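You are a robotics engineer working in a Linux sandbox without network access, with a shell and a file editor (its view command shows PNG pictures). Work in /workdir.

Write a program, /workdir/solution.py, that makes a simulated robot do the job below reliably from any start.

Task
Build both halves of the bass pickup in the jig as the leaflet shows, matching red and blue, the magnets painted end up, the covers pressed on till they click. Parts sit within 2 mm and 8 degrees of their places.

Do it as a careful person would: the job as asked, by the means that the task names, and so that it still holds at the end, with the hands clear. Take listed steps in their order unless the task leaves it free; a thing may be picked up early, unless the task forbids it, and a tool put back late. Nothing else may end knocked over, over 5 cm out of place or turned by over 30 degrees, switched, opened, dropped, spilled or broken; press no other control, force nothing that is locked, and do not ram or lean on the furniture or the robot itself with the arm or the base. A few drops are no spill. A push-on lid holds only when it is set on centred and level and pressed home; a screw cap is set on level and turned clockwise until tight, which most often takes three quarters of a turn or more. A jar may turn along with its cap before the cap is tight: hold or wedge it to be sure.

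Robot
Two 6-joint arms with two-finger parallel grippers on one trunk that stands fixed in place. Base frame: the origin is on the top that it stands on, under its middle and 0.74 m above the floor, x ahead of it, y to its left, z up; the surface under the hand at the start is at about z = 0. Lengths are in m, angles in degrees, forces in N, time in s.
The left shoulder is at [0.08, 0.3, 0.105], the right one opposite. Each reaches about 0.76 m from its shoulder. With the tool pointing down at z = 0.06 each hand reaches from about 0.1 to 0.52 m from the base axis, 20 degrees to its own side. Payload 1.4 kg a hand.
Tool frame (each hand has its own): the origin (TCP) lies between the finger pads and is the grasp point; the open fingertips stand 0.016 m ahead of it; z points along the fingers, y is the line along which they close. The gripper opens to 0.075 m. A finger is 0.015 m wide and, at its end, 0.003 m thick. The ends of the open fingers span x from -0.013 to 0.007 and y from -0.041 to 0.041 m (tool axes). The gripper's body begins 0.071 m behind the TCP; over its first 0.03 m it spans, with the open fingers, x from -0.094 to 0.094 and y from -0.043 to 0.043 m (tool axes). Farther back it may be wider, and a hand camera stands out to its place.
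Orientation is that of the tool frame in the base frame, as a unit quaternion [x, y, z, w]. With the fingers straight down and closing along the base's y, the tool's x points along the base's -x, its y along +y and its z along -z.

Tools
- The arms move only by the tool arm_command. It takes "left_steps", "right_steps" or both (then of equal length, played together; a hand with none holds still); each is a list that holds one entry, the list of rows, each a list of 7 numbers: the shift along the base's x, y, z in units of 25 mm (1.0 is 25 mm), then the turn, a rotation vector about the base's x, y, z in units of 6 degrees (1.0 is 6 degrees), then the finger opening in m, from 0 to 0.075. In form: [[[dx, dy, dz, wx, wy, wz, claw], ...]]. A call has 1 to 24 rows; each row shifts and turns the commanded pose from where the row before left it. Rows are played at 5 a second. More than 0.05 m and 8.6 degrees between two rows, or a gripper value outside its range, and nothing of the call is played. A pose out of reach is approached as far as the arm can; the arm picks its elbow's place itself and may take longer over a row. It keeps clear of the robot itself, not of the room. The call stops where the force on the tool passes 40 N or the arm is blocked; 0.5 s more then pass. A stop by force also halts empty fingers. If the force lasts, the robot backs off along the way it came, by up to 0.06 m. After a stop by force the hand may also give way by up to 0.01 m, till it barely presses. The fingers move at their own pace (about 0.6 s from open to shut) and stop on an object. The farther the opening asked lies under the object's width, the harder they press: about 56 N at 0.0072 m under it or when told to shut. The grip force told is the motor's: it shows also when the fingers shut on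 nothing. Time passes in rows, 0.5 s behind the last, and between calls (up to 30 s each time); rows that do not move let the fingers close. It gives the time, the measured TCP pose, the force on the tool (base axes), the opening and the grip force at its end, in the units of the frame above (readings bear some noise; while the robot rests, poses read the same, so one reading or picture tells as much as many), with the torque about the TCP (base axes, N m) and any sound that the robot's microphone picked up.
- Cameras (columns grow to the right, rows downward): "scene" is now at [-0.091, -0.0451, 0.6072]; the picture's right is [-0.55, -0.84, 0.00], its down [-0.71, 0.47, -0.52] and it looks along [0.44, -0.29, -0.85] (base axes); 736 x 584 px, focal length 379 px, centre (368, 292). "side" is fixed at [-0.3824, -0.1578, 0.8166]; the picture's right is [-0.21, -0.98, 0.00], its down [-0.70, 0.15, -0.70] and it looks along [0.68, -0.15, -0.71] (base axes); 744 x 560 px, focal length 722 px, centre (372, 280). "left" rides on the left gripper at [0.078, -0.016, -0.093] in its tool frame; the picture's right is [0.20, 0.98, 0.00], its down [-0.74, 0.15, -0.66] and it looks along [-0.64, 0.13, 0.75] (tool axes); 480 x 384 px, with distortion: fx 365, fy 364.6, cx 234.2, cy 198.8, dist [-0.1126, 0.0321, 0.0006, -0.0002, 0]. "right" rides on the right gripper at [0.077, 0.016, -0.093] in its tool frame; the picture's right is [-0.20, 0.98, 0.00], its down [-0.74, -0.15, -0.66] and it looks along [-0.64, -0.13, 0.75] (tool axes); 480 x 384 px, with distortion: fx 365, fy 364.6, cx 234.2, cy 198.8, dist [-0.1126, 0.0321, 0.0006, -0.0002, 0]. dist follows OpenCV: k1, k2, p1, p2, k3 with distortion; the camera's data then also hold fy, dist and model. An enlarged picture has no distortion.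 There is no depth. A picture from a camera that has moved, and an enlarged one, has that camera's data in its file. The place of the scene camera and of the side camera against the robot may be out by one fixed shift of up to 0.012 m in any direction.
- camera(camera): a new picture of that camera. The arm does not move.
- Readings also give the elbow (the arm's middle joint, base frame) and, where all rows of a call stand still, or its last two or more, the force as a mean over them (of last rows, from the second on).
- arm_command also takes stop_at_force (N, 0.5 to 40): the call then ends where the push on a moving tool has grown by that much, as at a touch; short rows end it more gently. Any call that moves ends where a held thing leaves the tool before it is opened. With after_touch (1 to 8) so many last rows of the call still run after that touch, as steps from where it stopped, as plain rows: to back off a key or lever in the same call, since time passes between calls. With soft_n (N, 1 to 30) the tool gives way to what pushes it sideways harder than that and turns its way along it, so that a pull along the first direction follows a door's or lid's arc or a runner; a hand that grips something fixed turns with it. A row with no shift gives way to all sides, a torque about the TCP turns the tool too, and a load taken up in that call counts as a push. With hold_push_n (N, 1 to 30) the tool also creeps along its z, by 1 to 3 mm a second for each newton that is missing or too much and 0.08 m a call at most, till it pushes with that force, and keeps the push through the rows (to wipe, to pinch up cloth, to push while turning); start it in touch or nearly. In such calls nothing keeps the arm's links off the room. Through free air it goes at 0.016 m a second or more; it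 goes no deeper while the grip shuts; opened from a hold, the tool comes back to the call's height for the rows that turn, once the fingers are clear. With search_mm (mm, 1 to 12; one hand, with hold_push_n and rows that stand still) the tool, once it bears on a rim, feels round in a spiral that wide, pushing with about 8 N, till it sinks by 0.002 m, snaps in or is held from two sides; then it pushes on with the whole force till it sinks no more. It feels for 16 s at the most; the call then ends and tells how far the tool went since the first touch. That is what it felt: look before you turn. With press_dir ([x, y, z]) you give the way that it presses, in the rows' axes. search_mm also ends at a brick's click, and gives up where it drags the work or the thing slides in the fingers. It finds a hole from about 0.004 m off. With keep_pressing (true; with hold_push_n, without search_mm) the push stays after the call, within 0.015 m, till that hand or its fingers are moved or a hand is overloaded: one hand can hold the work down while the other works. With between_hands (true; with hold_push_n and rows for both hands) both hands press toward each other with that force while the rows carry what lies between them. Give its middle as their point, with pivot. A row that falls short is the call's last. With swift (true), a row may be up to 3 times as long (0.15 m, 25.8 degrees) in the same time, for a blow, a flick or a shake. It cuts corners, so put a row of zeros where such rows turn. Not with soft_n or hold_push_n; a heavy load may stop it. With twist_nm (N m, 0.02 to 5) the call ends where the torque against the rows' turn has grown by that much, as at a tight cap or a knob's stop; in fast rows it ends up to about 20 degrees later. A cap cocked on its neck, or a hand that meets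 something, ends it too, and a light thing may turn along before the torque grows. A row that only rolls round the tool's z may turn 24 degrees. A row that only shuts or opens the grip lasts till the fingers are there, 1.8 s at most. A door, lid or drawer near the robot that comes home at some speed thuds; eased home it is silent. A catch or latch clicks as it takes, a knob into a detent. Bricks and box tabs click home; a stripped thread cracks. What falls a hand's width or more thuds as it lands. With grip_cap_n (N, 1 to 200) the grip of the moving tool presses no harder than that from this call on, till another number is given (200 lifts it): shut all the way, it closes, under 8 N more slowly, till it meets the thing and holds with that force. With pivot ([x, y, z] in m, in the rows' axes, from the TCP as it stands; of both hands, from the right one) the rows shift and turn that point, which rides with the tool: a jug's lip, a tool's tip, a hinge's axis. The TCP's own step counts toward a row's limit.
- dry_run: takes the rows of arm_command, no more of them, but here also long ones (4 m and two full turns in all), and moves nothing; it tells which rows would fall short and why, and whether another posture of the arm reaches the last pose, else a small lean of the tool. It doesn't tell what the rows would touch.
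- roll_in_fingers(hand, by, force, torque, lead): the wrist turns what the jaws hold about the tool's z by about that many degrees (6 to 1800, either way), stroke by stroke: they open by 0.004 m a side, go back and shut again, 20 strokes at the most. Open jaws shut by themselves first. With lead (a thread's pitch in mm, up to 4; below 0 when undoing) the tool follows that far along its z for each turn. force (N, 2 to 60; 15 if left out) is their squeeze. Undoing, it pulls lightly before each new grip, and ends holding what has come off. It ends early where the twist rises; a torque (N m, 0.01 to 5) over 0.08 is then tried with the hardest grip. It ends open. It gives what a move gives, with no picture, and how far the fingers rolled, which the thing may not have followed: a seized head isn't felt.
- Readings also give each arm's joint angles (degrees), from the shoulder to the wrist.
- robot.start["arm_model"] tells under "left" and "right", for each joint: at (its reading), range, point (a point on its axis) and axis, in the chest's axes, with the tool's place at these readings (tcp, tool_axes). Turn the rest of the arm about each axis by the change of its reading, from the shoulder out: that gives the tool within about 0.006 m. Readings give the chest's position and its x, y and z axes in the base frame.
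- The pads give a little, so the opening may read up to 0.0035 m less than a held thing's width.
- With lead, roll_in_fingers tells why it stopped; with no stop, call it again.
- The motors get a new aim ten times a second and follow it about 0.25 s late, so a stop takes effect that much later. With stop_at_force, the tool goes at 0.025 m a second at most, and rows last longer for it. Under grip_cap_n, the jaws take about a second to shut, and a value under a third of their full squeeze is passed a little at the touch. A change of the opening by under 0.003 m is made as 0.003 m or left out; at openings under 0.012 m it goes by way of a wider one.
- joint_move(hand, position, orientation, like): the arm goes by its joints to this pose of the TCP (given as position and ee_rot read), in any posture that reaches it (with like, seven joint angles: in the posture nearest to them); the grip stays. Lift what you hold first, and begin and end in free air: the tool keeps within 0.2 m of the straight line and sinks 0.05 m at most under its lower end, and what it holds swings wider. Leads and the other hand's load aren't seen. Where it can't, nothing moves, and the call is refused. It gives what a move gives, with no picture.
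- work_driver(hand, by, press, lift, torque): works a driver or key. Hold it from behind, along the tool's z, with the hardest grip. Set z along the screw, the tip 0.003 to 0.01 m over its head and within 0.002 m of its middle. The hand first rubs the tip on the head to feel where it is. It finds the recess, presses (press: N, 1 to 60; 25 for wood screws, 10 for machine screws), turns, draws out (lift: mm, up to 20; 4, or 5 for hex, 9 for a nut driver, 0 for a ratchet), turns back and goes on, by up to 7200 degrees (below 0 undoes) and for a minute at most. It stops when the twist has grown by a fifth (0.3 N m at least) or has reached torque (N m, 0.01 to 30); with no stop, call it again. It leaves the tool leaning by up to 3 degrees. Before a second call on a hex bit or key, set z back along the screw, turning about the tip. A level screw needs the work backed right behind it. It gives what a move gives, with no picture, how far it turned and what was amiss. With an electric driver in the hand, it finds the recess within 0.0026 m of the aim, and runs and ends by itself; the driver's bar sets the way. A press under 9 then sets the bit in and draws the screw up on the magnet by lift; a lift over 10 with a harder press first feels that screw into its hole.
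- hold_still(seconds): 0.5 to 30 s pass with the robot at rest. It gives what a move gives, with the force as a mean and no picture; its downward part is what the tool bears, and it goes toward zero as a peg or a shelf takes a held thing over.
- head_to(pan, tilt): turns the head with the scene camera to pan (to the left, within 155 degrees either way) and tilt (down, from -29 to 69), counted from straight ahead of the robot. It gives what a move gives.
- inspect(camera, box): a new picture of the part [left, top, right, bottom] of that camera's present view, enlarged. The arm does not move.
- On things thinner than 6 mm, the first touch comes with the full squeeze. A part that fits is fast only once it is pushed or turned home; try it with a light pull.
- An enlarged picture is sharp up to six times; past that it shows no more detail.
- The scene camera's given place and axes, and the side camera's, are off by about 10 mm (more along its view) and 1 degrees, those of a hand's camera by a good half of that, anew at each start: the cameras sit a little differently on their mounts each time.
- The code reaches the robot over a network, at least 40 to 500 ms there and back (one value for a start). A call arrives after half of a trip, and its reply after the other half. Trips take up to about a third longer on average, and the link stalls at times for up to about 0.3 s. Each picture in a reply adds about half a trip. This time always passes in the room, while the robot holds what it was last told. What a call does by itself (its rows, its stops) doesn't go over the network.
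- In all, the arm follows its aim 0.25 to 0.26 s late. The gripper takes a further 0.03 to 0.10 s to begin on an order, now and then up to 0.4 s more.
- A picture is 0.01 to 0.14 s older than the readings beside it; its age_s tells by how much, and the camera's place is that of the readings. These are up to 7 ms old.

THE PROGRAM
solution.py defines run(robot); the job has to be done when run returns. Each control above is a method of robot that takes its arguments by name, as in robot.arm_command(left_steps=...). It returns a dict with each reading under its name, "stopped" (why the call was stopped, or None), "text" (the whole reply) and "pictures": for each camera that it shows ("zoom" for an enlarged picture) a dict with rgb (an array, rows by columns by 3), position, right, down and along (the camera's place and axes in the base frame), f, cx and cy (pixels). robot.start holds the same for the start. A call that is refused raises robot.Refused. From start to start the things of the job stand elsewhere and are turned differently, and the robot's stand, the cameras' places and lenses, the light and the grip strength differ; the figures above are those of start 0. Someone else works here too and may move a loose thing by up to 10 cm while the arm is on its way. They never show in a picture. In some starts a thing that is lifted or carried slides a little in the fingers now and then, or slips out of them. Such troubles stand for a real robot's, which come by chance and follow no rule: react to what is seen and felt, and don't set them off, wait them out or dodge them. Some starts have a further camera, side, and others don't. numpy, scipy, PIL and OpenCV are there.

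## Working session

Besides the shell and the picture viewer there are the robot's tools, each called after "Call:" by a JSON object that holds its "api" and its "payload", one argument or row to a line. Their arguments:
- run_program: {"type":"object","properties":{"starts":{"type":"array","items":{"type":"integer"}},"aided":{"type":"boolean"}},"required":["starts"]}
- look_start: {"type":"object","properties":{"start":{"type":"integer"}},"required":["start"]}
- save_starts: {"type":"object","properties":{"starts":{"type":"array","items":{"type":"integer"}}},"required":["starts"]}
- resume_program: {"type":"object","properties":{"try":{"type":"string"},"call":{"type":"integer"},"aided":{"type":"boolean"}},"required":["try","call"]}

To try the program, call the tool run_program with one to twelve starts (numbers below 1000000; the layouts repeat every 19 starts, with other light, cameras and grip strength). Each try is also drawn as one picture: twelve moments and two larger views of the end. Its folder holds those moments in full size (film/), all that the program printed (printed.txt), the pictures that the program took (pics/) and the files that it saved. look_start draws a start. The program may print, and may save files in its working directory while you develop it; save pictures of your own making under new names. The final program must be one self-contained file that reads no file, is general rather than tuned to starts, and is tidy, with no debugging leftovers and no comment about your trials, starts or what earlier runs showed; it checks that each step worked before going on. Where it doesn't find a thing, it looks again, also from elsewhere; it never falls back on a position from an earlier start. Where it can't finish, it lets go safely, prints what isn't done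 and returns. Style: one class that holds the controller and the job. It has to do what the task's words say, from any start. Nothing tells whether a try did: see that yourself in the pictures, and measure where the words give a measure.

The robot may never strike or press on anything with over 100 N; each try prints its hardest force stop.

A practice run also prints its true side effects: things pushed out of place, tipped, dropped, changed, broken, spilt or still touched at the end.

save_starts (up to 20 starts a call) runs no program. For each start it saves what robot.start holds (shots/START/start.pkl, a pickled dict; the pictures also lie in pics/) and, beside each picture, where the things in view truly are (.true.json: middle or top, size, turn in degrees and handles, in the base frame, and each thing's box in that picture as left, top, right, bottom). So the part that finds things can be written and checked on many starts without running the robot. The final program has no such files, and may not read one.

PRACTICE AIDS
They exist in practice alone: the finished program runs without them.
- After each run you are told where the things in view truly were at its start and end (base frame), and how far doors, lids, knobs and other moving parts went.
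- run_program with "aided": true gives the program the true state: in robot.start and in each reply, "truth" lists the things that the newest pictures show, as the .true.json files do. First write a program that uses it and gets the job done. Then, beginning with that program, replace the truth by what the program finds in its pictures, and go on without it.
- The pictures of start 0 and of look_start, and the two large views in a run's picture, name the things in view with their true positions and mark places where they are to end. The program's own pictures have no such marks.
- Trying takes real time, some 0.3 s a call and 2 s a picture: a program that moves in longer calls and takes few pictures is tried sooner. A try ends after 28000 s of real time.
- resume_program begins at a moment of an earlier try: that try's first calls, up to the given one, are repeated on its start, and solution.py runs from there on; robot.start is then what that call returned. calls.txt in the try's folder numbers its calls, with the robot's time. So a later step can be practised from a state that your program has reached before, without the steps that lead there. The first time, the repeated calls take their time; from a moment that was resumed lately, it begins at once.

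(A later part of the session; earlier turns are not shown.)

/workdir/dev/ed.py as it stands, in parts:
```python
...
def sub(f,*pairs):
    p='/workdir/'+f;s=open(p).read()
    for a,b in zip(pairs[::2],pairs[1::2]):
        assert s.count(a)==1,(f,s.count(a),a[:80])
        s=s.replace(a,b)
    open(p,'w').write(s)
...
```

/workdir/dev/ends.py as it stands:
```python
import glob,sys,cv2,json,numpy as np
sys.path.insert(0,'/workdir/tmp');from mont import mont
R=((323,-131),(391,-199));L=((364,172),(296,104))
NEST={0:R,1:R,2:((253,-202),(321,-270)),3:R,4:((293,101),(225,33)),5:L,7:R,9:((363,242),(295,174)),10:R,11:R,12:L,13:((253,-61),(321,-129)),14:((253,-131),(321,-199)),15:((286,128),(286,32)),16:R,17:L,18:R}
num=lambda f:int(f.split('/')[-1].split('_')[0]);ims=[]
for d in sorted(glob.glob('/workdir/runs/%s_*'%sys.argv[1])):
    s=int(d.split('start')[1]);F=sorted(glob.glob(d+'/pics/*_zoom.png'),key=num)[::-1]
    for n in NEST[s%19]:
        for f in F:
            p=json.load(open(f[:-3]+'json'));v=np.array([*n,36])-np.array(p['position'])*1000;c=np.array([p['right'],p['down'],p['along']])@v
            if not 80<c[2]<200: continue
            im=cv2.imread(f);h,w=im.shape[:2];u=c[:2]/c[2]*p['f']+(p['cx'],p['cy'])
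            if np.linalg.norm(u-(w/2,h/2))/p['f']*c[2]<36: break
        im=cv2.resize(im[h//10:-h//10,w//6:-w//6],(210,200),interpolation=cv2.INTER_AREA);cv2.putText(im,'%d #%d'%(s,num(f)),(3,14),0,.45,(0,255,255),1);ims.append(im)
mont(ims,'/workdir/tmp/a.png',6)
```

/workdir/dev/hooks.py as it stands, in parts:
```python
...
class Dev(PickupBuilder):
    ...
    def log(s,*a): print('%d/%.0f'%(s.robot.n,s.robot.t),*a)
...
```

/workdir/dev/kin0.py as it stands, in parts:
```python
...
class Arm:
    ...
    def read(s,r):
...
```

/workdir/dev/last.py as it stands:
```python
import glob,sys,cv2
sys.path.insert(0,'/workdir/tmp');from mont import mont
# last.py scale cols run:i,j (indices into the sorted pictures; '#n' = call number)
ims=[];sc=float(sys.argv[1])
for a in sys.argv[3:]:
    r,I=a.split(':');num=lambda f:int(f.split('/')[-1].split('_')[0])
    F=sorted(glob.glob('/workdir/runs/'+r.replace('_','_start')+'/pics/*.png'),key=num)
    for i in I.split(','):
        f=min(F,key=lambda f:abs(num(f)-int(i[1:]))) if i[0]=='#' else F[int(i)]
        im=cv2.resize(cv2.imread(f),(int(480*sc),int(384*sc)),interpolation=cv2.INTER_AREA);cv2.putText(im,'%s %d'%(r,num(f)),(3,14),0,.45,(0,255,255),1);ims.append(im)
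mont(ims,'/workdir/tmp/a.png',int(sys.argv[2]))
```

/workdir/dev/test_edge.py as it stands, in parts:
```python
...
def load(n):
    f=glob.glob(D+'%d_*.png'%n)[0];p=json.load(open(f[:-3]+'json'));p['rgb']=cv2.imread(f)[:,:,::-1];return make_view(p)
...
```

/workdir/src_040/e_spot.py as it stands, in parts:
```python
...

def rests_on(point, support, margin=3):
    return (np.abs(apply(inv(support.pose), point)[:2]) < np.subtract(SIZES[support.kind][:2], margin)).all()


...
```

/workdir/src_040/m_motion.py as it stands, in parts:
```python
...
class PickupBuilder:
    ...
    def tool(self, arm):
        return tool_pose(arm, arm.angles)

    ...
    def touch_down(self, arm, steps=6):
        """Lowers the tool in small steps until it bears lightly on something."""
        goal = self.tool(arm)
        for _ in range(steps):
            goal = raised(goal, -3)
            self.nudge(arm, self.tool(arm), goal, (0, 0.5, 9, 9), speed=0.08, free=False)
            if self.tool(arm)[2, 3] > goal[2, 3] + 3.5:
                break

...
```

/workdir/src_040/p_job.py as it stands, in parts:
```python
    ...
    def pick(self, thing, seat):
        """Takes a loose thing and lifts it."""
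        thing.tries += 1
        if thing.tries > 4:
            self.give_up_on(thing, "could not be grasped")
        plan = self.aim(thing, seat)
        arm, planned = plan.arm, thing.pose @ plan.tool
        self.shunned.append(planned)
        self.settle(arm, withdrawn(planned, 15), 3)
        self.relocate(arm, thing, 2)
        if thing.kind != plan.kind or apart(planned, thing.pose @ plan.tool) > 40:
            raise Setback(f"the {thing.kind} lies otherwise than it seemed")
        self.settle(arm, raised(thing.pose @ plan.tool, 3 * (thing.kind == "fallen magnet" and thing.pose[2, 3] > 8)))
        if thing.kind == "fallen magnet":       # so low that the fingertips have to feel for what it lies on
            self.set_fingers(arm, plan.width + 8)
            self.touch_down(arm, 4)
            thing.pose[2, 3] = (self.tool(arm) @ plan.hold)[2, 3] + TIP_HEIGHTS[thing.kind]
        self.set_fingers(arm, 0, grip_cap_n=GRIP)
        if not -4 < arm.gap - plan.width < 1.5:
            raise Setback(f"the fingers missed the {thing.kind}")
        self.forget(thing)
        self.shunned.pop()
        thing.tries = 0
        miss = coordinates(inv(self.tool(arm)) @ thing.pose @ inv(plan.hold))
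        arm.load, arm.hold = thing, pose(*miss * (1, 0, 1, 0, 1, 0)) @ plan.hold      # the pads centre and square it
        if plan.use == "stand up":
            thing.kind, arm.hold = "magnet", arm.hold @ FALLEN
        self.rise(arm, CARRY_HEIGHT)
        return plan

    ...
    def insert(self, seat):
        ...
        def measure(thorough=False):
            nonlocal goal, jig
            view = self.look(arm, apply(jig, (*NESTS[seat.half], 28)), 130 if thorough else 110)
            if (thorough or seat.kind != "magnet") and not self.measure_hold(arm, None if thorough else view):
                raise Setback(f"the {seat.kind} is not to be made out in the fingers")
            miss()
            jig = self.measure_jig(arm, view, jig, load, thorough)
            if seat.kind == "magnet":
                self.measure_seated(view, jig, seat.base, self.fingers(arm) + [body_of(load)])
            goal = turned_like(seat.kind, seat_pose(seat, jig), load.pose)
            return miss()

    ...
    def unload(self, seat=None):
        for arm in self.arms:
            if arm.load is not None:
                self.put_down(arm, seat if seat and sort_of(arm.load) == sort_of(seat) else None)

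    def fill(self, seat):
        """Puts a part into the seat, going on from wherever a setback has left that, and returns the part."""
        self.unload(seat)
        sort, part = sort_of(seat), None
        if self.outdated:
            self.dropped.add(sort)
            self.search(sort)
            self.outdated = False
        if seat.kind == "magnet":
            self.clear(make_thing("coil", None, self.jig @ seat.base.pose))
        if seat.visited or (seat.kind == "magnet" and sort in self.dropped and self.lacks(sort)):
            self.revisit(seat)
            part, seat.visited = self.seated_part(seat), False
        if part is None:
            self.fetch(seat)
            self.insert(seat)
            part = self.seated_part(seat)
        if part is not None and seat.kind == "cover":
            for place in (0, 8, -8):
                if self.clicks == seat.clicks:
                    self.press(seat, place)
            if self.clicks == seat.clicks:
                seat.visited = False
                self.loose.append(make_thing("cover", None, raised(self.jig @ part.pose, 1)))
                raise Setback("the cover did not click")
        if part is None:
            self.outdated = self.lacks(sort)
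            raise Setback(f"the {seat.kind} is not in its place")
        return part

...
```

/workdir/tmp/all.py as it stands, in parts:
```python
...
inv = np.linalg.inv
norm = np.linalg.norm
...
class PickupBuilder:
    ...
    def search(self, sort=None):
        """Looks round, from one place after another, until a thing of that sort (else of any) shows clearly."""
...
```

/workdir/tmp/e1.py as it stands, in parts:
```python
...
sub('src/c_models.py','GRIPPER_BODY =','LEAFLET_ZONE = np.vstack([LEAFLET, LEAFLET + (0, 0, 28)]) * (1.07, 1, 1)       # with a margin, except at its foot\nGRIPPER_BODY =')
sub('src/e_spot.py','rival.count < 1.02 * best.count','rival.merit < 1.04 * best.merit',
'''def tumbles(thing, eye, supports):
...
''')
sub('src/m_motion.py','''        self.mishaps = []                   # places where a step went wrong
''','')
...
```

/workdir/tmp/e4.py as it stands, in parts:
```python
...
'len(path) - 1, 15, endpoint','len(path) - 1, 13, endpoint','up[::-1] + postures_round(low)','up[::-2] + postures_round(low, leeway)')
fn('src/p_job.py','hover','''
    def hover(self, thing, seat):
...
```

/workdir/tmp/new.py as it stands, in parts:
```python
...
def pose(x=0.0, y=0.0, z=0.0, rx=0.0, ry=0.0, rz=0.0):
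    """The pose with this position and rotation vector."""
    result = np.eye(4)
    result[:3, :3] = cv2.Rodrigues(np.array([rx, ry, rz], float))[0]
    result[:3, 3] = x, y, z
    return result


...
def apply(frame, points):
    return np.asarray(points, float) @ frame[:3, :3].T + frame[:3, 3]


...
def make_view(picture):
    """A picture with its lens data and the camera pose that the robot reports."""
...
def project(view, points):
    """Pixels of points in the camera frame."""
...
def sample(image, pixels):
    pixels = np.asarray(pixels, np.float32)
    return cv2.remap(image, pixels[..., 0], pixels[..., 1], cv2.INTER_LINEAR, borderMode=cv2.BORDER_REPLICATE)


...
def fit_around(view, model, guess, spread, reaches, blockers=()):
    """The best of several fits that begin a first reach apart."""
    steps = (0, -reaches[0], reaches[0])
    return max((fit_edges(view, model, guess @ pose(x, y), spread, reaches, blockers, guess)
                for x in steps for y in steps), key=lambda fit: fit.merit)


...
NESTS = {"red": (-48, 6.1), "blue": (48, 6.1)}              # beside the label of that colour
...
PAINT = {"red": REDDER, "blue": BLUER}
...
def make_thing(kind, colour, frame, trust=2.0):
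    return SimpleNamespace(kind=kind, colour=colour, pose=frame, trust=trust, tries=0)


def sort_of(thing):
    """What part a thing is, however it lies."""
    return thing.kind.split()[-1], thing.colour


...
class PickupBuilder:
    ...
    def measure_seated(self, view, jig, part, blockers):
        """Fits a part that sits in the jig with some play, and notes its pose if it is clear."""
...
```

View /workdir/tmp/a.png

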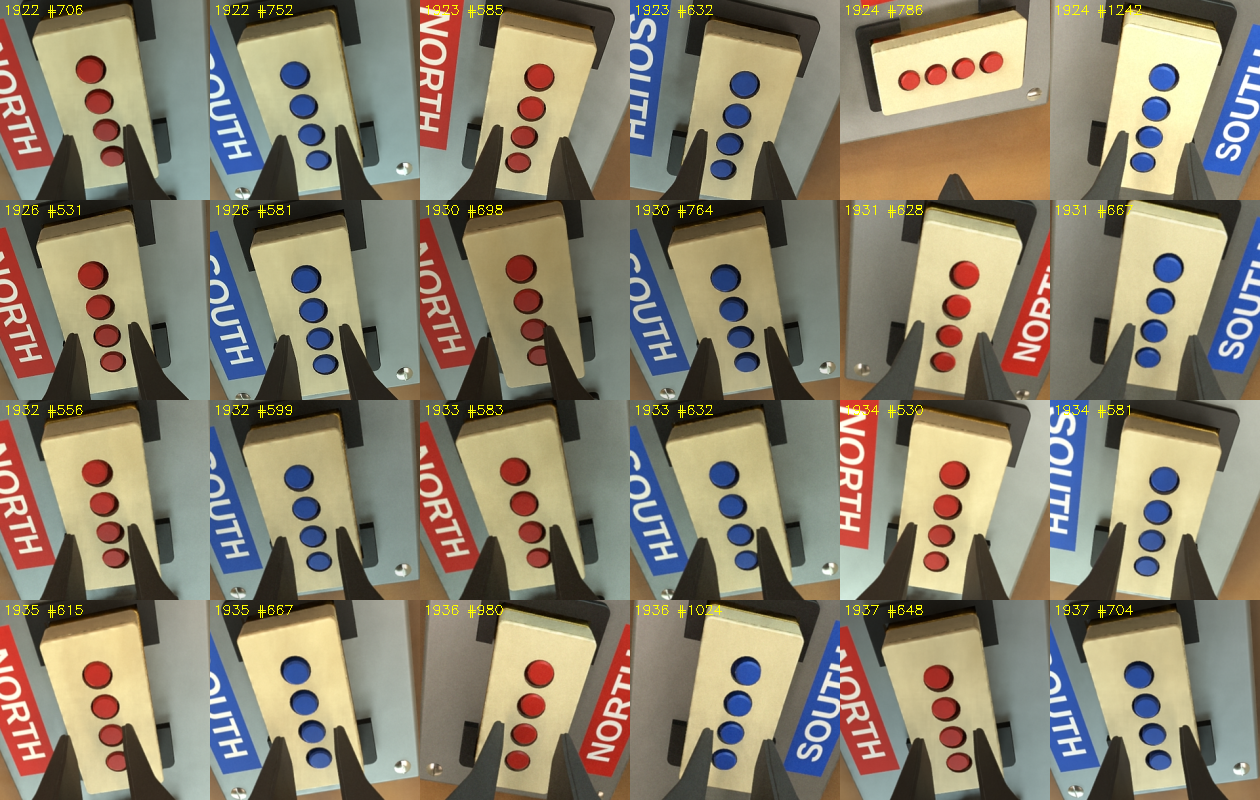

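```bash
cd /workdir && cat > dev/around.py <<'EOF'
import sys,glob
d='/workdir/runs/'+sys.argv[1].replace('_','_start');C=[l.split() for l in open(d+'/calls.txt')]
num=lambda f:int(f.split('/')[-1].split('_')[0]);P=[n for n in sorted(map(num,glob.glob(d+'/pics/*.png'))) if n]
pic=dict(zip([c[0] for c in C if c[3] in('inspect','camera')],P))
H=[i for i,c in enumerate(C) if c[3]=='hold_still']
for i in H: print(C[i][0],C[i][1],' '.join('#%d'%pic[c[0]] if c[0] in pic else c[3][0].upper() if c[3][:2]=='ho' else c[3][0] for c in C[max(i-16,0):i+12]))
EOF
python3 dev/around.py 040_1936; echo; python3 dev/around.py 040_1924
```

```text
43 60.1 #31 d a #34 #35 d a #39 a a a a a a a a H j a a d a a #60 #61 #62 d a
94 157.1 a #93 #94 d a a #99 a a a a a a a d a H j a d a a #118 #119 #120 d a #124
602 857.0 a #634 a a a a a #640 a a a a a a #647 a H j a #653 d a #656 #657 a H j a
611 868.8 a a a a a #647 a H j a #653 d a #656 #657 a H j a a d a #665 #666 #667 d a #670
672 959.2 #704 #705 d a a #709 a a a a a a a a a a H j a a d a #727 #728 d a a #732
704 1004.1 a a a a a #742 d a #745 #746 a a a a a a H j a d a #759 #760 d a #763 a H
715 1021.2 a a a a a H j a d a #759 #760 d a #763 a H j a d a #770 #771 d a #774 a a
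750 1073.2 #785 #786 a a a a a a d a #795 #796 d a #799 a H j a d a #806 #807 d a #810 a a

115 153.0 a a a a #122 a a #125 a #128 a a #131 a a #135 H j d a a #142 d a #145 #146 d a
653 878.3 a #690 a a a a a #696 a a a a a a #703 a H j a #708 d a #711 #712 a a a a
686 929.0 a a #725 d a a #729 #730 d a #733 a a a a a H j a a d a #745 #746 #747 d a #751
726 993.7 #764 #765 #766 #767 #768 #769 #770 #771 #772 d a #775 #776 d a #779 H j a d a #785 #786 #787 d a #791 #792
868 1176.0 #909 a a a a #914 a #916 a #918 a a a a #923 a H j a #928 d a a #932 #933 a a a
934 1278.3 a a #978 a a a a a a a a a a a a a H j d a #997 #998 H j d a a #1004
940 1285.7 a a a a a a a a a a H j d a #997 #998 H j d a a #1004 #1005 d a #1008 a a
1063 1432.2 #1108 a a #1111 a a a a a #1117 a a a a #1122 a H j a #1127 d a #1130 #1131 a a a a
1138 1544.8 #1184 a a a a a a a a a a a a a a a H j d a #1204 #1205 H j d a a #1212
1144 1552.0 a a a a a a a a a a H j d a #1204 #1205 H j d a a #1212 #1213 d a #1216 a a
```

```bash
cd /workdir && python3 dev/last.py 0.62 4 '040_1936:#647,#657,#705,#709,#728,#742,#763,#799' '040_1924:#923,#978,#998,#1184'
```

```text
(no output)
```

View /workdir/tmp/a.png

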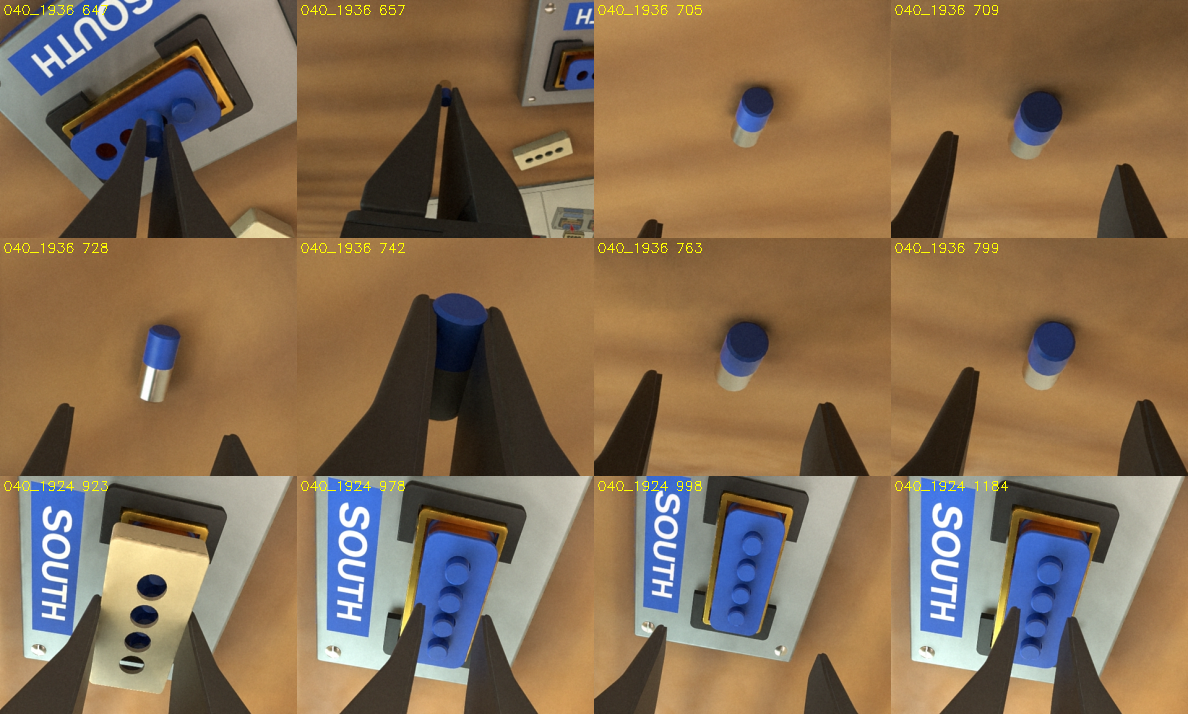

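```bash
cd /workdir && grep -h '  touch ' runs/0[23]*/printed.txt | python3 -c "
import sys,re,numpy as np
R=[]
for l in sys.stdin:
    m=re.search(r'touch (\d+) steps (\S+) F \[(.*?)\] lean (\d+)(.*)',l)
    if m: R.append([int(m[1]),float(m[2]),*map(float,m[3].split()),int(m[4]),'load' in m[5]])
R=np.array(R);print(len(R))
for name,s in (('upright load',(R[:,5]<25)&(R[:,6]>0)),('tilted load',(R[:,5]>=25)&(R[:,6]>0)),('empty',R[:,6]==0)):
    print(name,s.sum(),'steps',np.bincount(R[s,0].astype(int)),'Fz',np.percentile(R[s,4],(0,10,50,90,100)).round(1),'|F|',np.percentile(np.linalg.norm(R[s,2:5],axis=1),(50,90,100)).round(1))
"; python3 - <<'EOF'
import json,numpy as np,glob
for n in (742,745,746,759,763,799):
    p=json.load(open(glob.glob('/workdir/runs/040_start1936/pics/%d_*.json'%n)[0]));A=np.array([p['right'],p['down'],p['along']]).T
    M=np.array([[.2,.98,0],[-.74,.15,-.66],[-.64,.13,.75]]).T;T=A@np.linalg.inv(M);t=np.array(p['position'])-T@[.078,-.016,-.093]
    print(n,(t*1000).round(),'z axis',T[:,2].round(2),'r',np.hypot(t[0]-.08,t[1]-.3).round(3))
EOF
sed -n '697,705p' runs/040_start1936/calls.txt | tr '\n' ';'; python3 dev/last.py 0.6 3 '040_1936:#745,#746,#760'
```

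```text
191
upright load 76 steps [ 0 16 42 16  2] Fz [0.  2.4 4.  6.  9. ] |F| [4.4 6.2 9.5]
tilted load 72 steps [ 0 22 43  7] Fz [ 1.   1.7  3.8  6.5 11.7] |F| [ 4.   7.2 12.4]
empty 43 steps [ 0 38  4  1] Fz [ 0.7  2.3  5.  13.8 14.8] |F| [ 5.1 16.2 18.2]
742 [201.  50.  69.] z axis [-0.03 -0.03 -1.  ] r 0.278
745 [178.  26.  67.] z axis [-0.03 -0.06 -1.  ] r 0.291
746 [178.  26.  67.] z axis [-0.03 -0.06 -1.  ] r 0.291
759 [160.  73.  74.] z axis [ 0.24 -0.64 -0.74] r 0.24
763 [177.  37.  33.] z axis [ 0.24 -0.62 -0.75] r 0.281
799 [171.  36.  32.] z axis [ 0.51 -0.39 -0.77] r 0.28
697 991.3 s camera;698 994.6 s arm_command;699 996.0 s arm_command;700 997.4 s arm_command;701 999.1 s arm_command;702 1000.7 s arm_command;703 1002.5 s arm_command;704 1004.1 s hold_still;705 1004.9 s joint_move;
```

View /workdir/tmp/a.png

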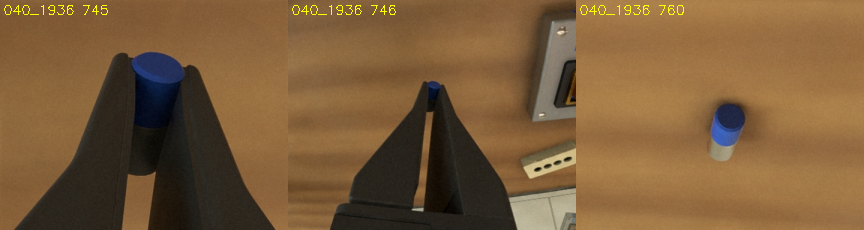

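```bash
cd /workdir && grep -h -B3 '  touch ' runs/0[23]*/printed.txt | python3 -c "
import sys,re
z=None;out=[]
for l in sys.stdin:
    m=re.search(r'reloc.* z (\S+)',l)
    if m: z=float(m[1])
    m=re.search(r'touch (\d+) steps (\S+) F \[(.*?)\] lean (\d+)(.*)',l)
    if m and 'load' not in m[5]: out.append((z>8,int(m[4]),z,int(m[1]),float(m[2]),float(m[3].split()[2])))
print(' | '.join('L%d z%.0f n%d d%.1f F%.0f'%o[1:] for o in sorted(out)))
"; grep -h 'fell short\|force on the tool' runs/02[6-9]*/printed.txt runs/03*/printed.txt | cut -c1-100 | sort | uniq -c; sed -n '/^def under_camera/,/^def seat_pose/p' src/f_grasp.py
```

```text
L0 z-2 n1 d-0.2 F4 | L0 z-2 n1 d-0.1 F4 | L0 z-0 n1 d-1.2 F3 | L0 z0 n1 d-0.6 F4 | L0 z1 n1 d-1.6 F5 | L0 z1 n2 d-4.1 F5 | L0 z2 n1 d-1.2 F5 | L0 z7 n1 d-0.2 F5 | L0 z7 n1 d-0.2 F5 | L0 z7 n1 d-0.2 F6 | L1 z-1 n1 d-0.0 F6 | L1 z-1 n1 d-2.0 F1 | L1 z-1 n1 d-0.5 F7 | L1 z-0 n1 d-0.5 F5 | L1 z1 n1 d-0.9 F5 | L18 z0 n1 d-0.9 F5 | L34 z7 n1 d-0.6 F11 | L35 z7 n1 d-1.8 F2 | L36 z7 n1 d-0.1 F5 | L38 z-2 n1 d0.0 F6 | L38 z1 n1 d-1.1 F2 | L38 z1 n1 d-0.8 F4 | L38 z2 n1 d-1.3 F2 | L38 z4 n1 d-0.0 F6 | L38 z7 n1 d-0.1 F5 | L39 z-1 n1 d-0.2 F9 | L40 z0 n1 d-0.3 F14 | L40 z2 n1 d0.2 F13 | L40 z3 n1 d-0.1 F15 | L40 z4 n1 d-0.1 F14 | L41 z-2 n1 d-0.7 F9 | L41 z-1 n1 d-0.0 F4 | L41 z-0 n1 d-0.0 F13 | L41 z7 n1 d-0.4 F14 | L41 z7 n1 d-0.2 F4 | L41 z7 n1 d-0.2 F15 | L14 z34 n1 d0.1 F3 | L27 z36 n3 d-6.4 F1 | L31 z34 n2 d-3.7 F4 | L40 z20 n2 d-3.8 F7 | L41 z13 n1 d-0.4 F2 | L41 z33 n1 d-0.2 F2 | L42 z25 n2 d-2.1 F4
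      1 639/891 TEXT stopped in row 1 (right hand): the force on the tool passed its limit at 40 N (the read
      2 Setback: the left arm fell short of its goal
      1 Setback: the right arm stopped: stopped in row 1 (right hand): the force on the tool passed its limi
def under_camera(arm, tool):
    """The gap between the hand's camera and the table."""
    return apply(tool @ arm.mount, (0, 0, -9))[2] - 22


def eased(arm):
    """The slight lean that the load is given when it is set down, where the hand would else lean onto the table."""
    hand = inv(arm.hold) @ DOWN
    axis, limit = np.cross(hand[:3, 2], (0, 0, 1)), (46 if hand[2, 0] > 0 else 42) * DEG
    for angle in max(0, lean(hand) - limit) + np.radians(range(6)):
        ease = pose(0, 0, 0, *axis / max(norm(axis), 0.1) * angle)
        if under_camera(arm, ease @ inv(arm.hold)) > 7:
            break
    return ease


def seat_pose(seat, jig):
```

```bash
cd /workdir && cat > tmp/e.py <<'EOF'
exec(open('dev/ed.py').read())
sub('src/m_motion.py', "            if self.tool(arm)[2, 3] > goal[2, 3] + 3.5:", "            if self.tool(arm)[2, 3] > goal[2, 3] + (1.5 if arm.force[2] > 10 else 3.5):")
sub('src/e_spot.py', "def rests_on(point, support, margin=3):", '''def is_uncovered(view, coil):
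    """Whether a coil's coloured top is in plain sight."""
    points = apply(inv(view.pose) @ coil.pose, np.mgrid[-24:25:4, -8:9:16, 14:15].reshape(3, -1).T)
    return np.mean(np.log(sample(view.rgb, project(view, points)[None]) + 20) @ PAINT[coil.colour] > 0.35) > 0.6


def rests_on(point, support, margin=3):''')
sub('src/p_job.py', '''3 * (thing.kind == "fallen magnet" and thing.pose[2, 3] > 8)))''', '''3 * (thing.kind == "fallen magnet")))''',
'''        if seat.kind == "magnet":
            coil = self.measure_seated(''','''        if seat.kind == "cover" and is_uncovered(view, make_thing("coil", seat.half, jig @ seat.base.pose)):
            return None
        if seat.kind == "magnet":
            coil = self.measure_seated(''',
'''        self.unload(seat)
        sort, part = sort_of(seat), None
''','''        sort, part, still_held = sort_of(seat), None, self.builder.load is not None
        self.unload(seat)
        seat.visited = seat.visited and not still_held
''')
EOF
python3 tmp/e.py && python3 dev/lint.py && cat src/[a-z]_*.py > tmp/new.py && cat > tmp/t.py <<'EOF'
import glob,json,sys
exec(open('/workdir/tmp/new.py').read().replace("PAINT[coil.colour] > 0.35) > 0.6","PAINT[coil.colour] > 0.35)"))
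exec(open('/workdir/dev/ends.py').read().split('for d in')[0])
def ld(f):
    p=json.load(open(f[:-3]+'json'));p['rgb']=cv2.imread(f)[:,:,::-1];return make_view(p)
def one(d):
    s=int(d.split('start')[1]);a,b=np.array(NEST[s%19],float);J=pose(*(a+b)/2,rz=np.arctan2(*(b-a)[::-1]))@pose(y=-6.1);out={'red':[],'blue':[]}
    F=sorted(glob.glob(d+'/pics/*_zoom.png'),key=num)
    for f in F[-90::4]+F[-1:]:
        v=ld(f)
        for h in NESTS:
            c=apply(inv(v.pose)@J,(*NESTS[h],28))
            if 80<c[2]<220 and norm(project(v,c)-v.size/2)/v.focal[0]*c[2]<30 and v.size[0]/v.focal[0]*c[2]>95:
                fit=fit_around(v,jig_edges,J,[20,20,10,4,4,6],(10,6,4,3,2,1,1))
                if fit.share>.6: out[h].append('%.1f'%is_uncovered(v,make_thing('coil',h,fit.pose@pose(*NESTS[h],21))))
    return s,*(h+' '+' '.join(x[1:] if x[0]=='0' else '1' for x in o) for h,o in out.items())
import multiprocessing as mp;cv2.setNumThreads(1)
for r in mp.Pool(2).imap(one,sorted(glob.glob('/workdir/runs/040_*'))): print(*r,flush=True)
EOF
timeout 500 python3 tmp/t.py; sh dev/mk.sh
```

```text
unused local leaflet_edges eye
unused local measure goal
1909 lines; longest 120 ; over 125: 0
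1922 red .9 .9 .8 blue .9 .9 .8 .8 .8 .9
1923 red 1 1 1 .7 1 .8 1 .9 .0 blue 1 1 .8 1 .4 .9 .6 .9 .0 .0
1924 red  blue .0 .7 1 1 .0
1926 red 1 .9 blue 1 .8 .8 .7 1 .0 .0
1930 red  blue 1 1 1 1 .0
1931 red .8 .8 .9 .8 .0 blue .9
1932 red 1 1 blue 1 1 1 .0
1933 red .8 blue .9 .8 .9 1
1934 red .9 .9 .8 1 blue .8 .9 1 .0 .0
1935 red .9 1 1 .8 blue .7 .9 1 1 .9 .0 .0
1936 red 1 .0 blue .8 1 .9 .9
1937 red 1 1 1 1 blue 1 1 1 .8 1 .7 .8 .0 .0
2054 solution.py
```

Call:
{"api": "run_program", "payload": {
  "starts": [969,973,974,976,981,984,986,987],
  "aided": true
}}

```text
start 969: the program ran to its end; ended at 969 s after 669 calls; force stops 0; side effects: none; picture: runs/041_start969/film.png
truly, at the start (base frame, m): base plate middle [0.421, -0.049, 0.004], turned 35.0 degrees; red coil middle [0.226, -0.214, 0.007], turned -162.0 degrees; red magnet middle [0.162, -0.035, 0.009], turned 161.0 degrees; red magnet middle [0.101, -0.073, 0.015], turned -45.0 degrees; red magnet middle [0.192, -0.154, 0.009], turned -77.0 degrees; red magnet middle [0.231, -0.085, 0.009], turned 158.0 degrees; base plate middle [0.436, -0.515, 0.004], turned 118.0 degrees; blue coil middle [0.463, -0.119, 0.007], turned -75.0 degrees; blue magnet middle [0.481, -0.275, 0.009], turned -99.0 degrees; blue magnet middle [0.348, -0.292, 0.009], turned -130.0 degrees; blue magnet middle [0.621, -0.275, 0.009], turned 18.0 degrees; blue magnet middle [0.564, -0.418, 0.009], turned -43.0 degrees; pickup cover middle [0.298, -0.003, 0.006], turned -119.0 degrees; pickup cover middle [0.567, -0.178, 0.006], turned 9.0 degrees; magnet holder middle [0.479, -0.349, 0.006], turned -45.0 degrees; pickup leaflet middle [0.571, 0.041, 0.133], turned -44.0 degrees
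truly, at the end (base frame, m): base plate middle [0.324, -0.132, 0.022], turned -45.0 degrees; red coil middle [0.324, -0.132, 0.028], turned 135.0 degrees; red magnet middle [0.329, -0.136, 0.03], turned 120.0 degrees; red magnet middle [0.337, -0.144, 0.03], turned -90.0 degrees; red magnet middle [0.32, -0.128, 0.03], turned -151.0 degrees; red magnet middle [0.312, -0.12, 0.03], turned 118.0 degrees; base plate middle [0.392, -0.2, 0.022], turned 135.0 degrees; blue coil middle [0.391, -0.2, 0.028], turned 135.0 degrees; blue magnet middle [0.387, -0.196, 0.03], turned -150.0 degrees; blue magnet middle [0.379, -0.188, 0.03], turned 179.0 degrees; blue magnet middle [0.395, -0.204, 0.03], turned -90.0 degrees; blue magnet middle [0.404, -0.212, 0.03], turned -87.0 degrees; pickup cover middle [0.324, -0.132, 0.032], turned 135.0 degrees; pickup cover middle [0.392, -0.2, 0.032], turned -44.0 degrees; magnet holder middle [0.479, -0.349, 0.006], turned -45.0 degrees; magnet holder middle [0.112, -0.085, 0.006], turned -46.0 degrees

start 973: the program ran to its end; ended at 1704 s after 1073 calls; force stops 0; side effects: none; picture: runs/041_start973/film.png
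truly, at the start (base frame, m): base plate middle [0.626, 0.249, 0.004], turned 6.0 degrees; red coil middle [0.521, 0.173, 0.007], turned 56.0 degrees; red magnet middle [0.342, 0.339, 0.009], turned 136.0 degrees; red magnet middle [0.396, 0.236, 0.015], turned -133.0 degrees; red magnet middle [0.373, 0.212, 0.015], turned -133.0 degrees; red magnet middle [0.179, 0.285, 0.009], turned 104.0 degrees; base plate middle [0.399, 0.062, 0.004], turned -18.0 degrees; blue coil middle [0.142, 0.144, 0.007], turned -3.0 degrees; blue magnet middle [0.11, 0.086, 0.009], turned -157.0 degrees; blue magnet middle [0.232, -0.089, 0.015], turned -163.0 degrees; blue magnet middle [0.199, -0.099, 0.015], turned -163.0 degrees; blue magnet middle [-0.056, 0.057, 0.009], turned -155.0 degrees; pickup cover middle [0.331, -0.034, 0.006], turned 176.0 degrees; pickup cover middle [0.236, 0.249, 0.006], turned -7.0 degrees; magnet holder middle [0.385, 0.224, 0.006], turned -133.0 degrees; magnet holder middle [0.216, -0.094, 0.006], turned -163.0 degrees
truly, at the end (base frame, m): base plate middle [0.225, 0.033, 0.022], turned -135.0 degrees; red coil middle [0.293, 0.101, 0.028], turned -135.0 degrees; red magnet middle [0.281, 0.089, 0.03], turned 0.0 degrees; red magnet middle [0.297, 0.105, 0.03], turned -120.0 degrees; red magnet middle [0.306, 0.113, 0.03], turned -90.0 degrees; red magnet middle [0.289, 0.097, 0.03], turned -30.0 degrees; base plate middle [0.293, 0.1, 0.022], turned 45.0 degrees; blue coil middle [0.225, 0.033, 0.028], turned -135.0 degrees; blue magnet middle [0.238, 0.045, 0.03], turned -117.0 degrees; blue magnet middle [0.23, 0.037, 0.03], turned -118.0 degrees; blue magnet middle [0.221, 0.029, 0.03], turned -120.0 degrees; blue magnet middle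 [0.213, 0.021, 0.03], turned 60.0 degrees; pickup cover middle [0.293, 0.1, 0.032], turned 45.0 degrees; pickup cover middle [0.225, 0.033, 0.032], turned -135.0 degrees; magnet holder middle [0.384, 0.224, 0.006], turned -133.0 degrees; magnet holder middle [0.215, -0.093, 0.006], turned -163.0 degrees

start 974: the program ran to its end; ended at 1691 s after 1014 calls; force stops 0; side effects: none; picture: runs/041_start974/film.png
truly, at the start (base frame, m): base plate middle [0.307, -0.011, 0.004], turned 131.0 degrees; red coil middle [0.273, 0.243, 0.007], turned 87.0 degrees; red magnet middle [0.431, 0.386, 0.009], turned -127.0 degrees; red magnet middle [0.509, 0.249, 0.009], turned -152.0 degrees; red magnet middle [0.463, 0.221, 0.009], turned -73.0 degrees; red magnet middle [0.255, 0.059, 0.009], turned 151.0 degrees; base plate middle [0.214, 0.176, 0.004], turned 2.0 degrees; blue coil middle [0.102, 0.114, 0.007], turned 78.0 degrees; blue magnet middle [0.26, 0.019, 0.009], turned -21.0 degrees; blue magnet middle [0.162, -0.05, 0.015], turned -119.0 degrees; blue magnet middle [0.146, -0.08, 0.015], turned -119.0 degrees; blue magnet middle [0.049, 0.069, 0.009], turned 54.0 degrees; pickup cover middle [0.433, 0.116, 0.006], turned -177.0 degrees; pickup cover middle [0.24, -0.129, 0.006], turned -58.0 degrees; magnet holder middle [0.45, 0.32, 0.006], turned -135.0 degrees; magnet holder middle [0.154, -0.065, 0.006], turned -119.0 degrees
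truly, at the end (base frame, m): base plate middle [0.295, 0.103, 0.022], turned -135.0 degrees; red coil middle [0.364, 0.17, 0.028], turned -135.0 degrees; red magnet middle [0.352, 0.158, 0.03], turned -86.0 degrees; red magnet middle [0.36, 0.166, 0.03], turned 118.0 degrees; red magnet middle [0.376, 0.183, 0.03], turned 151.0 degrees; red magnet middle [0.368, 0.174, 0.03], turned -157.0 degrees; base plate middle [0.363, 0.171, 0.022], turned 45.0 degrees; blue coil middle [0.295, 0.104, 0.028], turned -135.0 degrees; blue magnet middle [0.307, 0.116, 0.03], turned 30.0 degrees; blue magnet middle [0.299, 0.108, 0.03], turned 107.0 degrees; blue magnet middle [0.291, 0.099, 0.03], turned 107.0 degrees; blue magnet middle [0.283, 0.092, 0.03], turned 30.0 degrees; pickup cover middle [0.363, 0.171, 0.032], turned -136.0 degrees; pickup cover middle [0.295, 0.103, 0.032], turned 45.0 degrees; magnet holder middle [0.45, 0.32, 0.006], turned -135.0 degrees

start 976: the program ran to its end; ended at 2036 s after 999 calls; force stops 0; side effects: none; picture: runs/041_start976/film.png
truly, at the start (base frame, m): base plate middle [0.235, 0.176, 0.004], turned -132.0 degrees; red coil middle [0.379, -0.005, 0.007], turned 15.0 degrees; red magnet middle [0.094, 0.094, 0.009], turned -2.0 degrees; red magnet middle [0.146, -0.028, 0.015], turned -32.0 degrees; red magnet middle [0.175, -0.046, 0.015], turned -32.0 degrees; red magnet middle [0.417, -0.061, 0.009], turned -169.0 degrees; base plate middle [0.478, -0.095, 0.004], turned -19.0 degrees; blue coil middle [0.248, -0.26, 0.007], turned -140.0 degrees; blue magnet middle [0.384, -0.273, 0.009], turned 31.0 degrees; blue magnet middle [0.434, -0.354, 0.015], turned -57.0 degrees; blue magnet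 middle [0.627, -0.335, 0.009], turned 15.0 degrees; blue magnet middle [0.61, -0.402, 0.009], turned -133.0 degrees; pickup cover middle [0.22, -0.189, 0.006], turned -122.0 degrees; pickup cover middle [0.562, -0.19, 0.006], turned 169.0 degrees; magnet holder middle [0.443, -0.368, 0.006], turned -57.0 degrees; pickup leaflet middle [0.559, 0.079, 0.133], turned -49.0 degrees
truly, at the end (base frame, m): base plate middle [0.391, -0.199, 0.022], turned 135.0 degrees; red magnet middle [0.335, -0.144, 0.03], turned -49.0 degrees; red magnet middle [0.327, -0.136, 0.03], turned -80.0 degrees; red magnet middle [0.319, -0.128, 0.03], turned -60.0 degrees; red magnet middle [0.311, -0.119, 0.03], turned -102.0 degrees; base plate middle [0.323, -0.131, 0.022], turned -45.0 degrees; blue coil middle [0.391, -0.199, 0.028], turned 135.0 degrees; blue magnet middle [0.378, -0.187, 0.03], turned -91.0 degrees; blue magnet middle [0.386, -0.195, 0.03], turned 86.0 degrees; blue magnet middle [0.395, -0.204, 0.03], turned -30.0 degrees; blue magnet middle [0.403, -0.212, 0.03], turned 180.0 degrees; pickup cover middle [0.258, -0.174, 0.006], turned 142.0 degrees; pickup cover middle [0.323, -0.131, 0.032], turned 135.0 degrees; magnet holder middle [0.443, -0.368, 0.006], turned -58.0 degrees

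start 981: the program ran to its end; ended at 1218 s after 765 calls; force stops 0; side effects: none; picture: runs/041_start981/film.png
truly, at the start (base frame, m): base plate middle [0.532, 0.334, 0.004], turned 148.0 degrees; red coil middle [0.55, 0.195, 0.007], turned -25.0 degrees; red magnet middle [0.491, 0.45, 0.009], turned 128.0 degrees; red magnet middle [0.338, 0.39, 0.015], turned -133.0 degrees; red magnet middle [0.417, 0.275, 0.009], turned 45.0 degrees; red magnet middle [0.477, 0.185, 0.009], turned 147.0 degrees; base plate middle [0.063, 0.125, 0.004], turned -98.0 degrees; blue coil middle [0.039, -0.132, 0.007], turned 106.0 degrees; blue magnet middle [0.342, 0.058, 0.009], turned 131.0 degrees; blue magnet middle [0.201, 0.012, 0.015], turned -170.0 degrees; blue magnet middle [0.085, -0.022, 0.009], turned 150.0 degrees; blue magnet middle [0.096, 0.041, 0.009], turned -81.0 degrees; pickup cover middle [0.394, 0.014, 0.006], turned 134.0 degrees; pickup cover middle [0.295, -0.038, 0.006], turned 128.0 degrees; magnet holder middle [0.326, 0.378, 0.006], turned -133.0 degrees; magnet holder middle [0.185, 0.009, 0.006], turned -170.0 degrees
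truly, at the end (base frame, m): base plate middle [0.363, 0.171, 0.022], turned -135.0 degrees; red coil middle [0.363, 0.172, 0.028], turned 45.0 degrees; red magnet middle [0.351, 0.16, 0.03], turned 0.0 degrees; red magnet middle [0.36, 0.168, 0.03], turned 90.0 degrees; red magnet middle [0.376, 0.184, 0.03], turned -90.0 degrees; red magnet middle [0.368, 0.176, 0.03], turned 150.0 degrees; base plate middle [0.295, 0.103, 0.022], turned 45.0 degrees; blue coil middle [0.295, 0.104, 0.028], turned 45.0 degrees; blue magnet middle [0.307, 0.116, 0.03], turned 180.0 degrees; blue magnet middle [0.299, 0.108, 0.03], turned 60.0 degrees; blue magnet middle [0.283, 0.091, 0.03], turned 17.0 degrees; blue magnet middle [0.291, 0.1, 0.03], turned -31.0 degrees; pickup cover middle [0.363, 0.171, 0.032], turned -135.0 degrees; pickup cover middle [0.295, 0.103, 0.032], turned -135.0 degrees; magnet holder middle [0.326, 0.378, 0.006], turned -133.0 degrees

start 984: the program ran to its end; ended at 1886 s after 909 calls; force stops 0; side effects: none; picture: runs/041_start984/film.png
truly, at the start (base frame, m): base plate middle [0.43, -0.002, 0.004], turned 179.0 degrees; red coil middle [0.116, 0.055, 0.007], turned -173.0 degrees; red magnet middle [0.339, 0.431, 0.009], turned 79.0 degrees; red magnet middle [0.315, 0.345, 0.009], turned 68.0 degrees; red magnet middle [0.171, 0.275, 0.009], turned 54.0 degrees; red magnet middle [0.422, 0.094, 0.009], turned -175.0 degrees; base plate middle [0.366, -0.229, 0.004], turned -54.0 degrees; blue coil middle [0.116, -0.13, 0.007], turned 60.0 degrees; blue magnet middle [0.358, 0.029, 0.009], turned 124.0 degrees; blue magnet middle [0.164, -0.09, 0.009], turned -49.0 degrees; blue magnet middle [0.249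, -0.177, 0.015], turned -95.0 degrees; blue magnet middle [0.175, -0.126, 0.009], turned 157.0 degrees; pickup cover middle [0.33, 0.231, 0.006], turned -65.0 degrees; pickup cover middle [0.424, -0.081, 0.006], turned 135.0 degrees; magnet holder middle [0.242, 0.295, 0.006], turned -90.0 degrees; magnet holder middle [0.25, -0.16, 0.006], turned -95.0 degrees
truly, at the end (base frame, m): base plate middle [0.286, 0.128, 0.022], turned 90.0 degrees; red coil middle [0.285, 0.129, 0.028], turned 90.0 degrees; red magnet middle [0.285, 0.123, 0.03], turned -11.0 degrees; red magnet middle [0.286, 0.135, 0.03], turned -16.0 degrees; red magnet middle [0.285, 0.146, 0.03], turned -34.0 degrees; red magnet middle [0.314, 0.148, 0.024], turned -71.0 degrees; base plate middle [0.286, 0.032, 0.022], turned -90.0 degrees; blue coil middle [0.286, 0.032, 0.028], turned 90.0 degrees; blue magnet middle [0.358, 0.029, 0.009], turned 124.0 degrees; blue magnet middle [0.164, -0.09, 0.009], turned -49.0 degrees; blue magnet middle [0.249, -0.177, 0.015], turned -95.0 degrees; blue magnet middle [0.175, -0.126, 0.009], turned 157.0 degrees; pickup cover middle [0.33, 0.231, 0.006], turned -65.0 degrees; pickup cover middle [0.424, -0.081, 0.006], turned 135.0 degrees; magnet holder middle [0.242, 0.295, 0.006], turned -90.0 degrees; magnet holder middle [0.25, -0.16, 0.006], turned -95.0 degrees

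start 986: the program ran to its end; ended at 1753 s after 1310 calls; force stops 0; side effects: pu cover red is still touched; picture: runs/041_start986/film.png
truly, at the start (base frame, m): base plate middle [0.543, 0.326, 0.004], turned 32.0 degrees; red coil middle [0.379, 0.39, 0.007], turned -39.0 degrees; red magnet middle [0.568, 0.271, 0.009], turned -75.0 degrees; red magnet middle [0.505, 0.124, 0.009], turned 54.0 degrees; red magnet middle [0.419, 0.13, 0.009], turned 101.0 degrees; base plate middle [0.164, -0.089, 0.004], turned -94.0 degrees; blue coil middle [0.082, 0.08, 0.007], turned 166.0 degrees; blue magnet middle [0.221, 0.055, 0.009], turned -37.0 degrees; blue magnet middle [0.164, 0.19, 0.015], turned -129.0 degrees; blue magnet middle [0.142, 0.164, 0.015], turned -129.0 degrees; blue magnet middle [0.04, -0.102, 0.009], turned 64.0 degrees; pickup cover middle [0.497, 0.182, 0.006], turned -147.0 degrees; pickup cover middle [0.37, 0.012, 0.006], turned -110.0 degrees; magnet holder middle [0.45, 0.32, 0.006], turned -135.0 degrees; pickup leaflet middle [0.509, -0.094, 0.133], turned -129.0 degrees; magnet holder middle [0.153, 0.177, 0.006], turned -129.0 degrees
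truly, at the end (base frame, m): base plate middle [0.363, 0.171, 0.022], turned 45.0 degrees; red coil middle [0.363, 0.17, 0.028], turned 45.0 degrees; red magnet middle [0.359, 0.166, 0.03], turned -120.0 degrees; red magnet middle [0.367, 0.174, 0.03], turned -89.0 degrees; red magnet middle [0.376, 0.182, 0.03], turned 150.0 degrees; base plate middle [0.296, 0.104, 0.022], turned 45.0 degrees; blue coil middle [0.296, 0.104, 0.028], turned -135.0 degrees; blue magnet middle [0.308, 0.117, 0.03], turned 2.0 degrees; blue magnet middle [0.3, 0.109, 0.03], turned 102.0 degrees; blue magnet middle [0.292, 0.1, 0.03], turned 63.0 degrees; blue magnet middle [0.283, 0.092, 0.03], turned -70.0 degrees; pickup cover middle [0.366, 0.174, 0.041], turned -135.0 degrees; pickup cover middle [0.181, 0.022, 0.006], turned -67.0 degrees; magnet holder middle [0.45, 0.32, 0.006], turned -135.0 degrees; magnet holder middle [0.153, 0.176, 0.006], turned -129.0 degrees; pickup leaflet middle [0.509, -0.094, 0.133], turned -129.0 degrees

start 987: the program ran to its end; ended at 1451 s after 887 calls; force stops 0; side effects: none; picture: runs/041_start987/film.png
truly, at the start (base frame, m): base plate middle [0.194, -0.205, 0.004], turned 112.0 degrees; red coil middle [0.346, -0.264, 0.007], turned 152.0 degrees; red magnet middle [0.103, 0.007, 0.009], turned -139.0 degrees; red magnet middle [0.194, 0.013, 0.015], turned -33.0 degrees; red magnet middle [0.222, -0.006, 0.015], turned -33.0 degrees; red magnet middle [0.272, -0.072, 0.009], turned -106.0 degrees; base plate middle [0.523, -0.166, 0.004], turned 31.0 degrees; blue coil middle [0.616, -0.261, 0.007], turned -57.0 degrees; blue magnet middle [0.446, -0.226, 0.009], turned -162.0 degrees; blue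 magnet middle [0.446, -0.404, 0.015], turned -23.0 degrees; blue magnet middle [0.72, -0.285, 0.009], turned -98.0 degrees; blue magnet middle [0.601, -0.306, 0.009], turned -24.0 degrees; pickup cover middle [0.455, -0.104, 0.006], turned 113.0 degrees; pickup cover middle [0.357, -0.013, 0.006], turned -16.0 degrees; magnet holder middle [0.462, -0.411, 0.006], turned -23.0 degrees; magnet holder middle [0.208, 0.004, 0.006], turned -33.0 degrees
truly, at the end (base frame, m): base plate middle [0.324, -0.131, 0.022], turned -45.0 degrees; red coil middle [0.324, -0.131, 0.028], turned 136.0 degrees; red magnet middle [0.336, -0.143, 0.03], turned 180.0 degrees; red magnet middle [0.328, -0.135, 0.03], turned -90.0 degrees; red magnet middle [0.32, -0.127, 0.03], turned -90.0 degrees; red magnet middle [0.311, -0.119, 0.03], turned -150.0 degrees; base plate middle [0.392, -0.199, 0.022], turned -45.0 degrees; blue coil middle [0.392, -0.198, 0.028], turned 135.0 degrees; blue magnet middle [0.38, -0.186, 0.03], turned -150.0 degrees; blue magnet middle [0.388, -0.194, 0.03], turned -60.0 degrees; blue magnet middle [0.404, -0.21, 0.03], turned -151.0 degrees; blue magnet middle [0.396, -0.202, 0.03], turned 90.0 degrees; pickup cover middle [0.392, -0.199, 0.032], turned 135.0 degrees; pickup cover middle [0.324, -0.131, 0.032], turned -43.0 degrees; magnet holder middle [0.461, -0.41, 0.006], turned -23.0 degrees
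```

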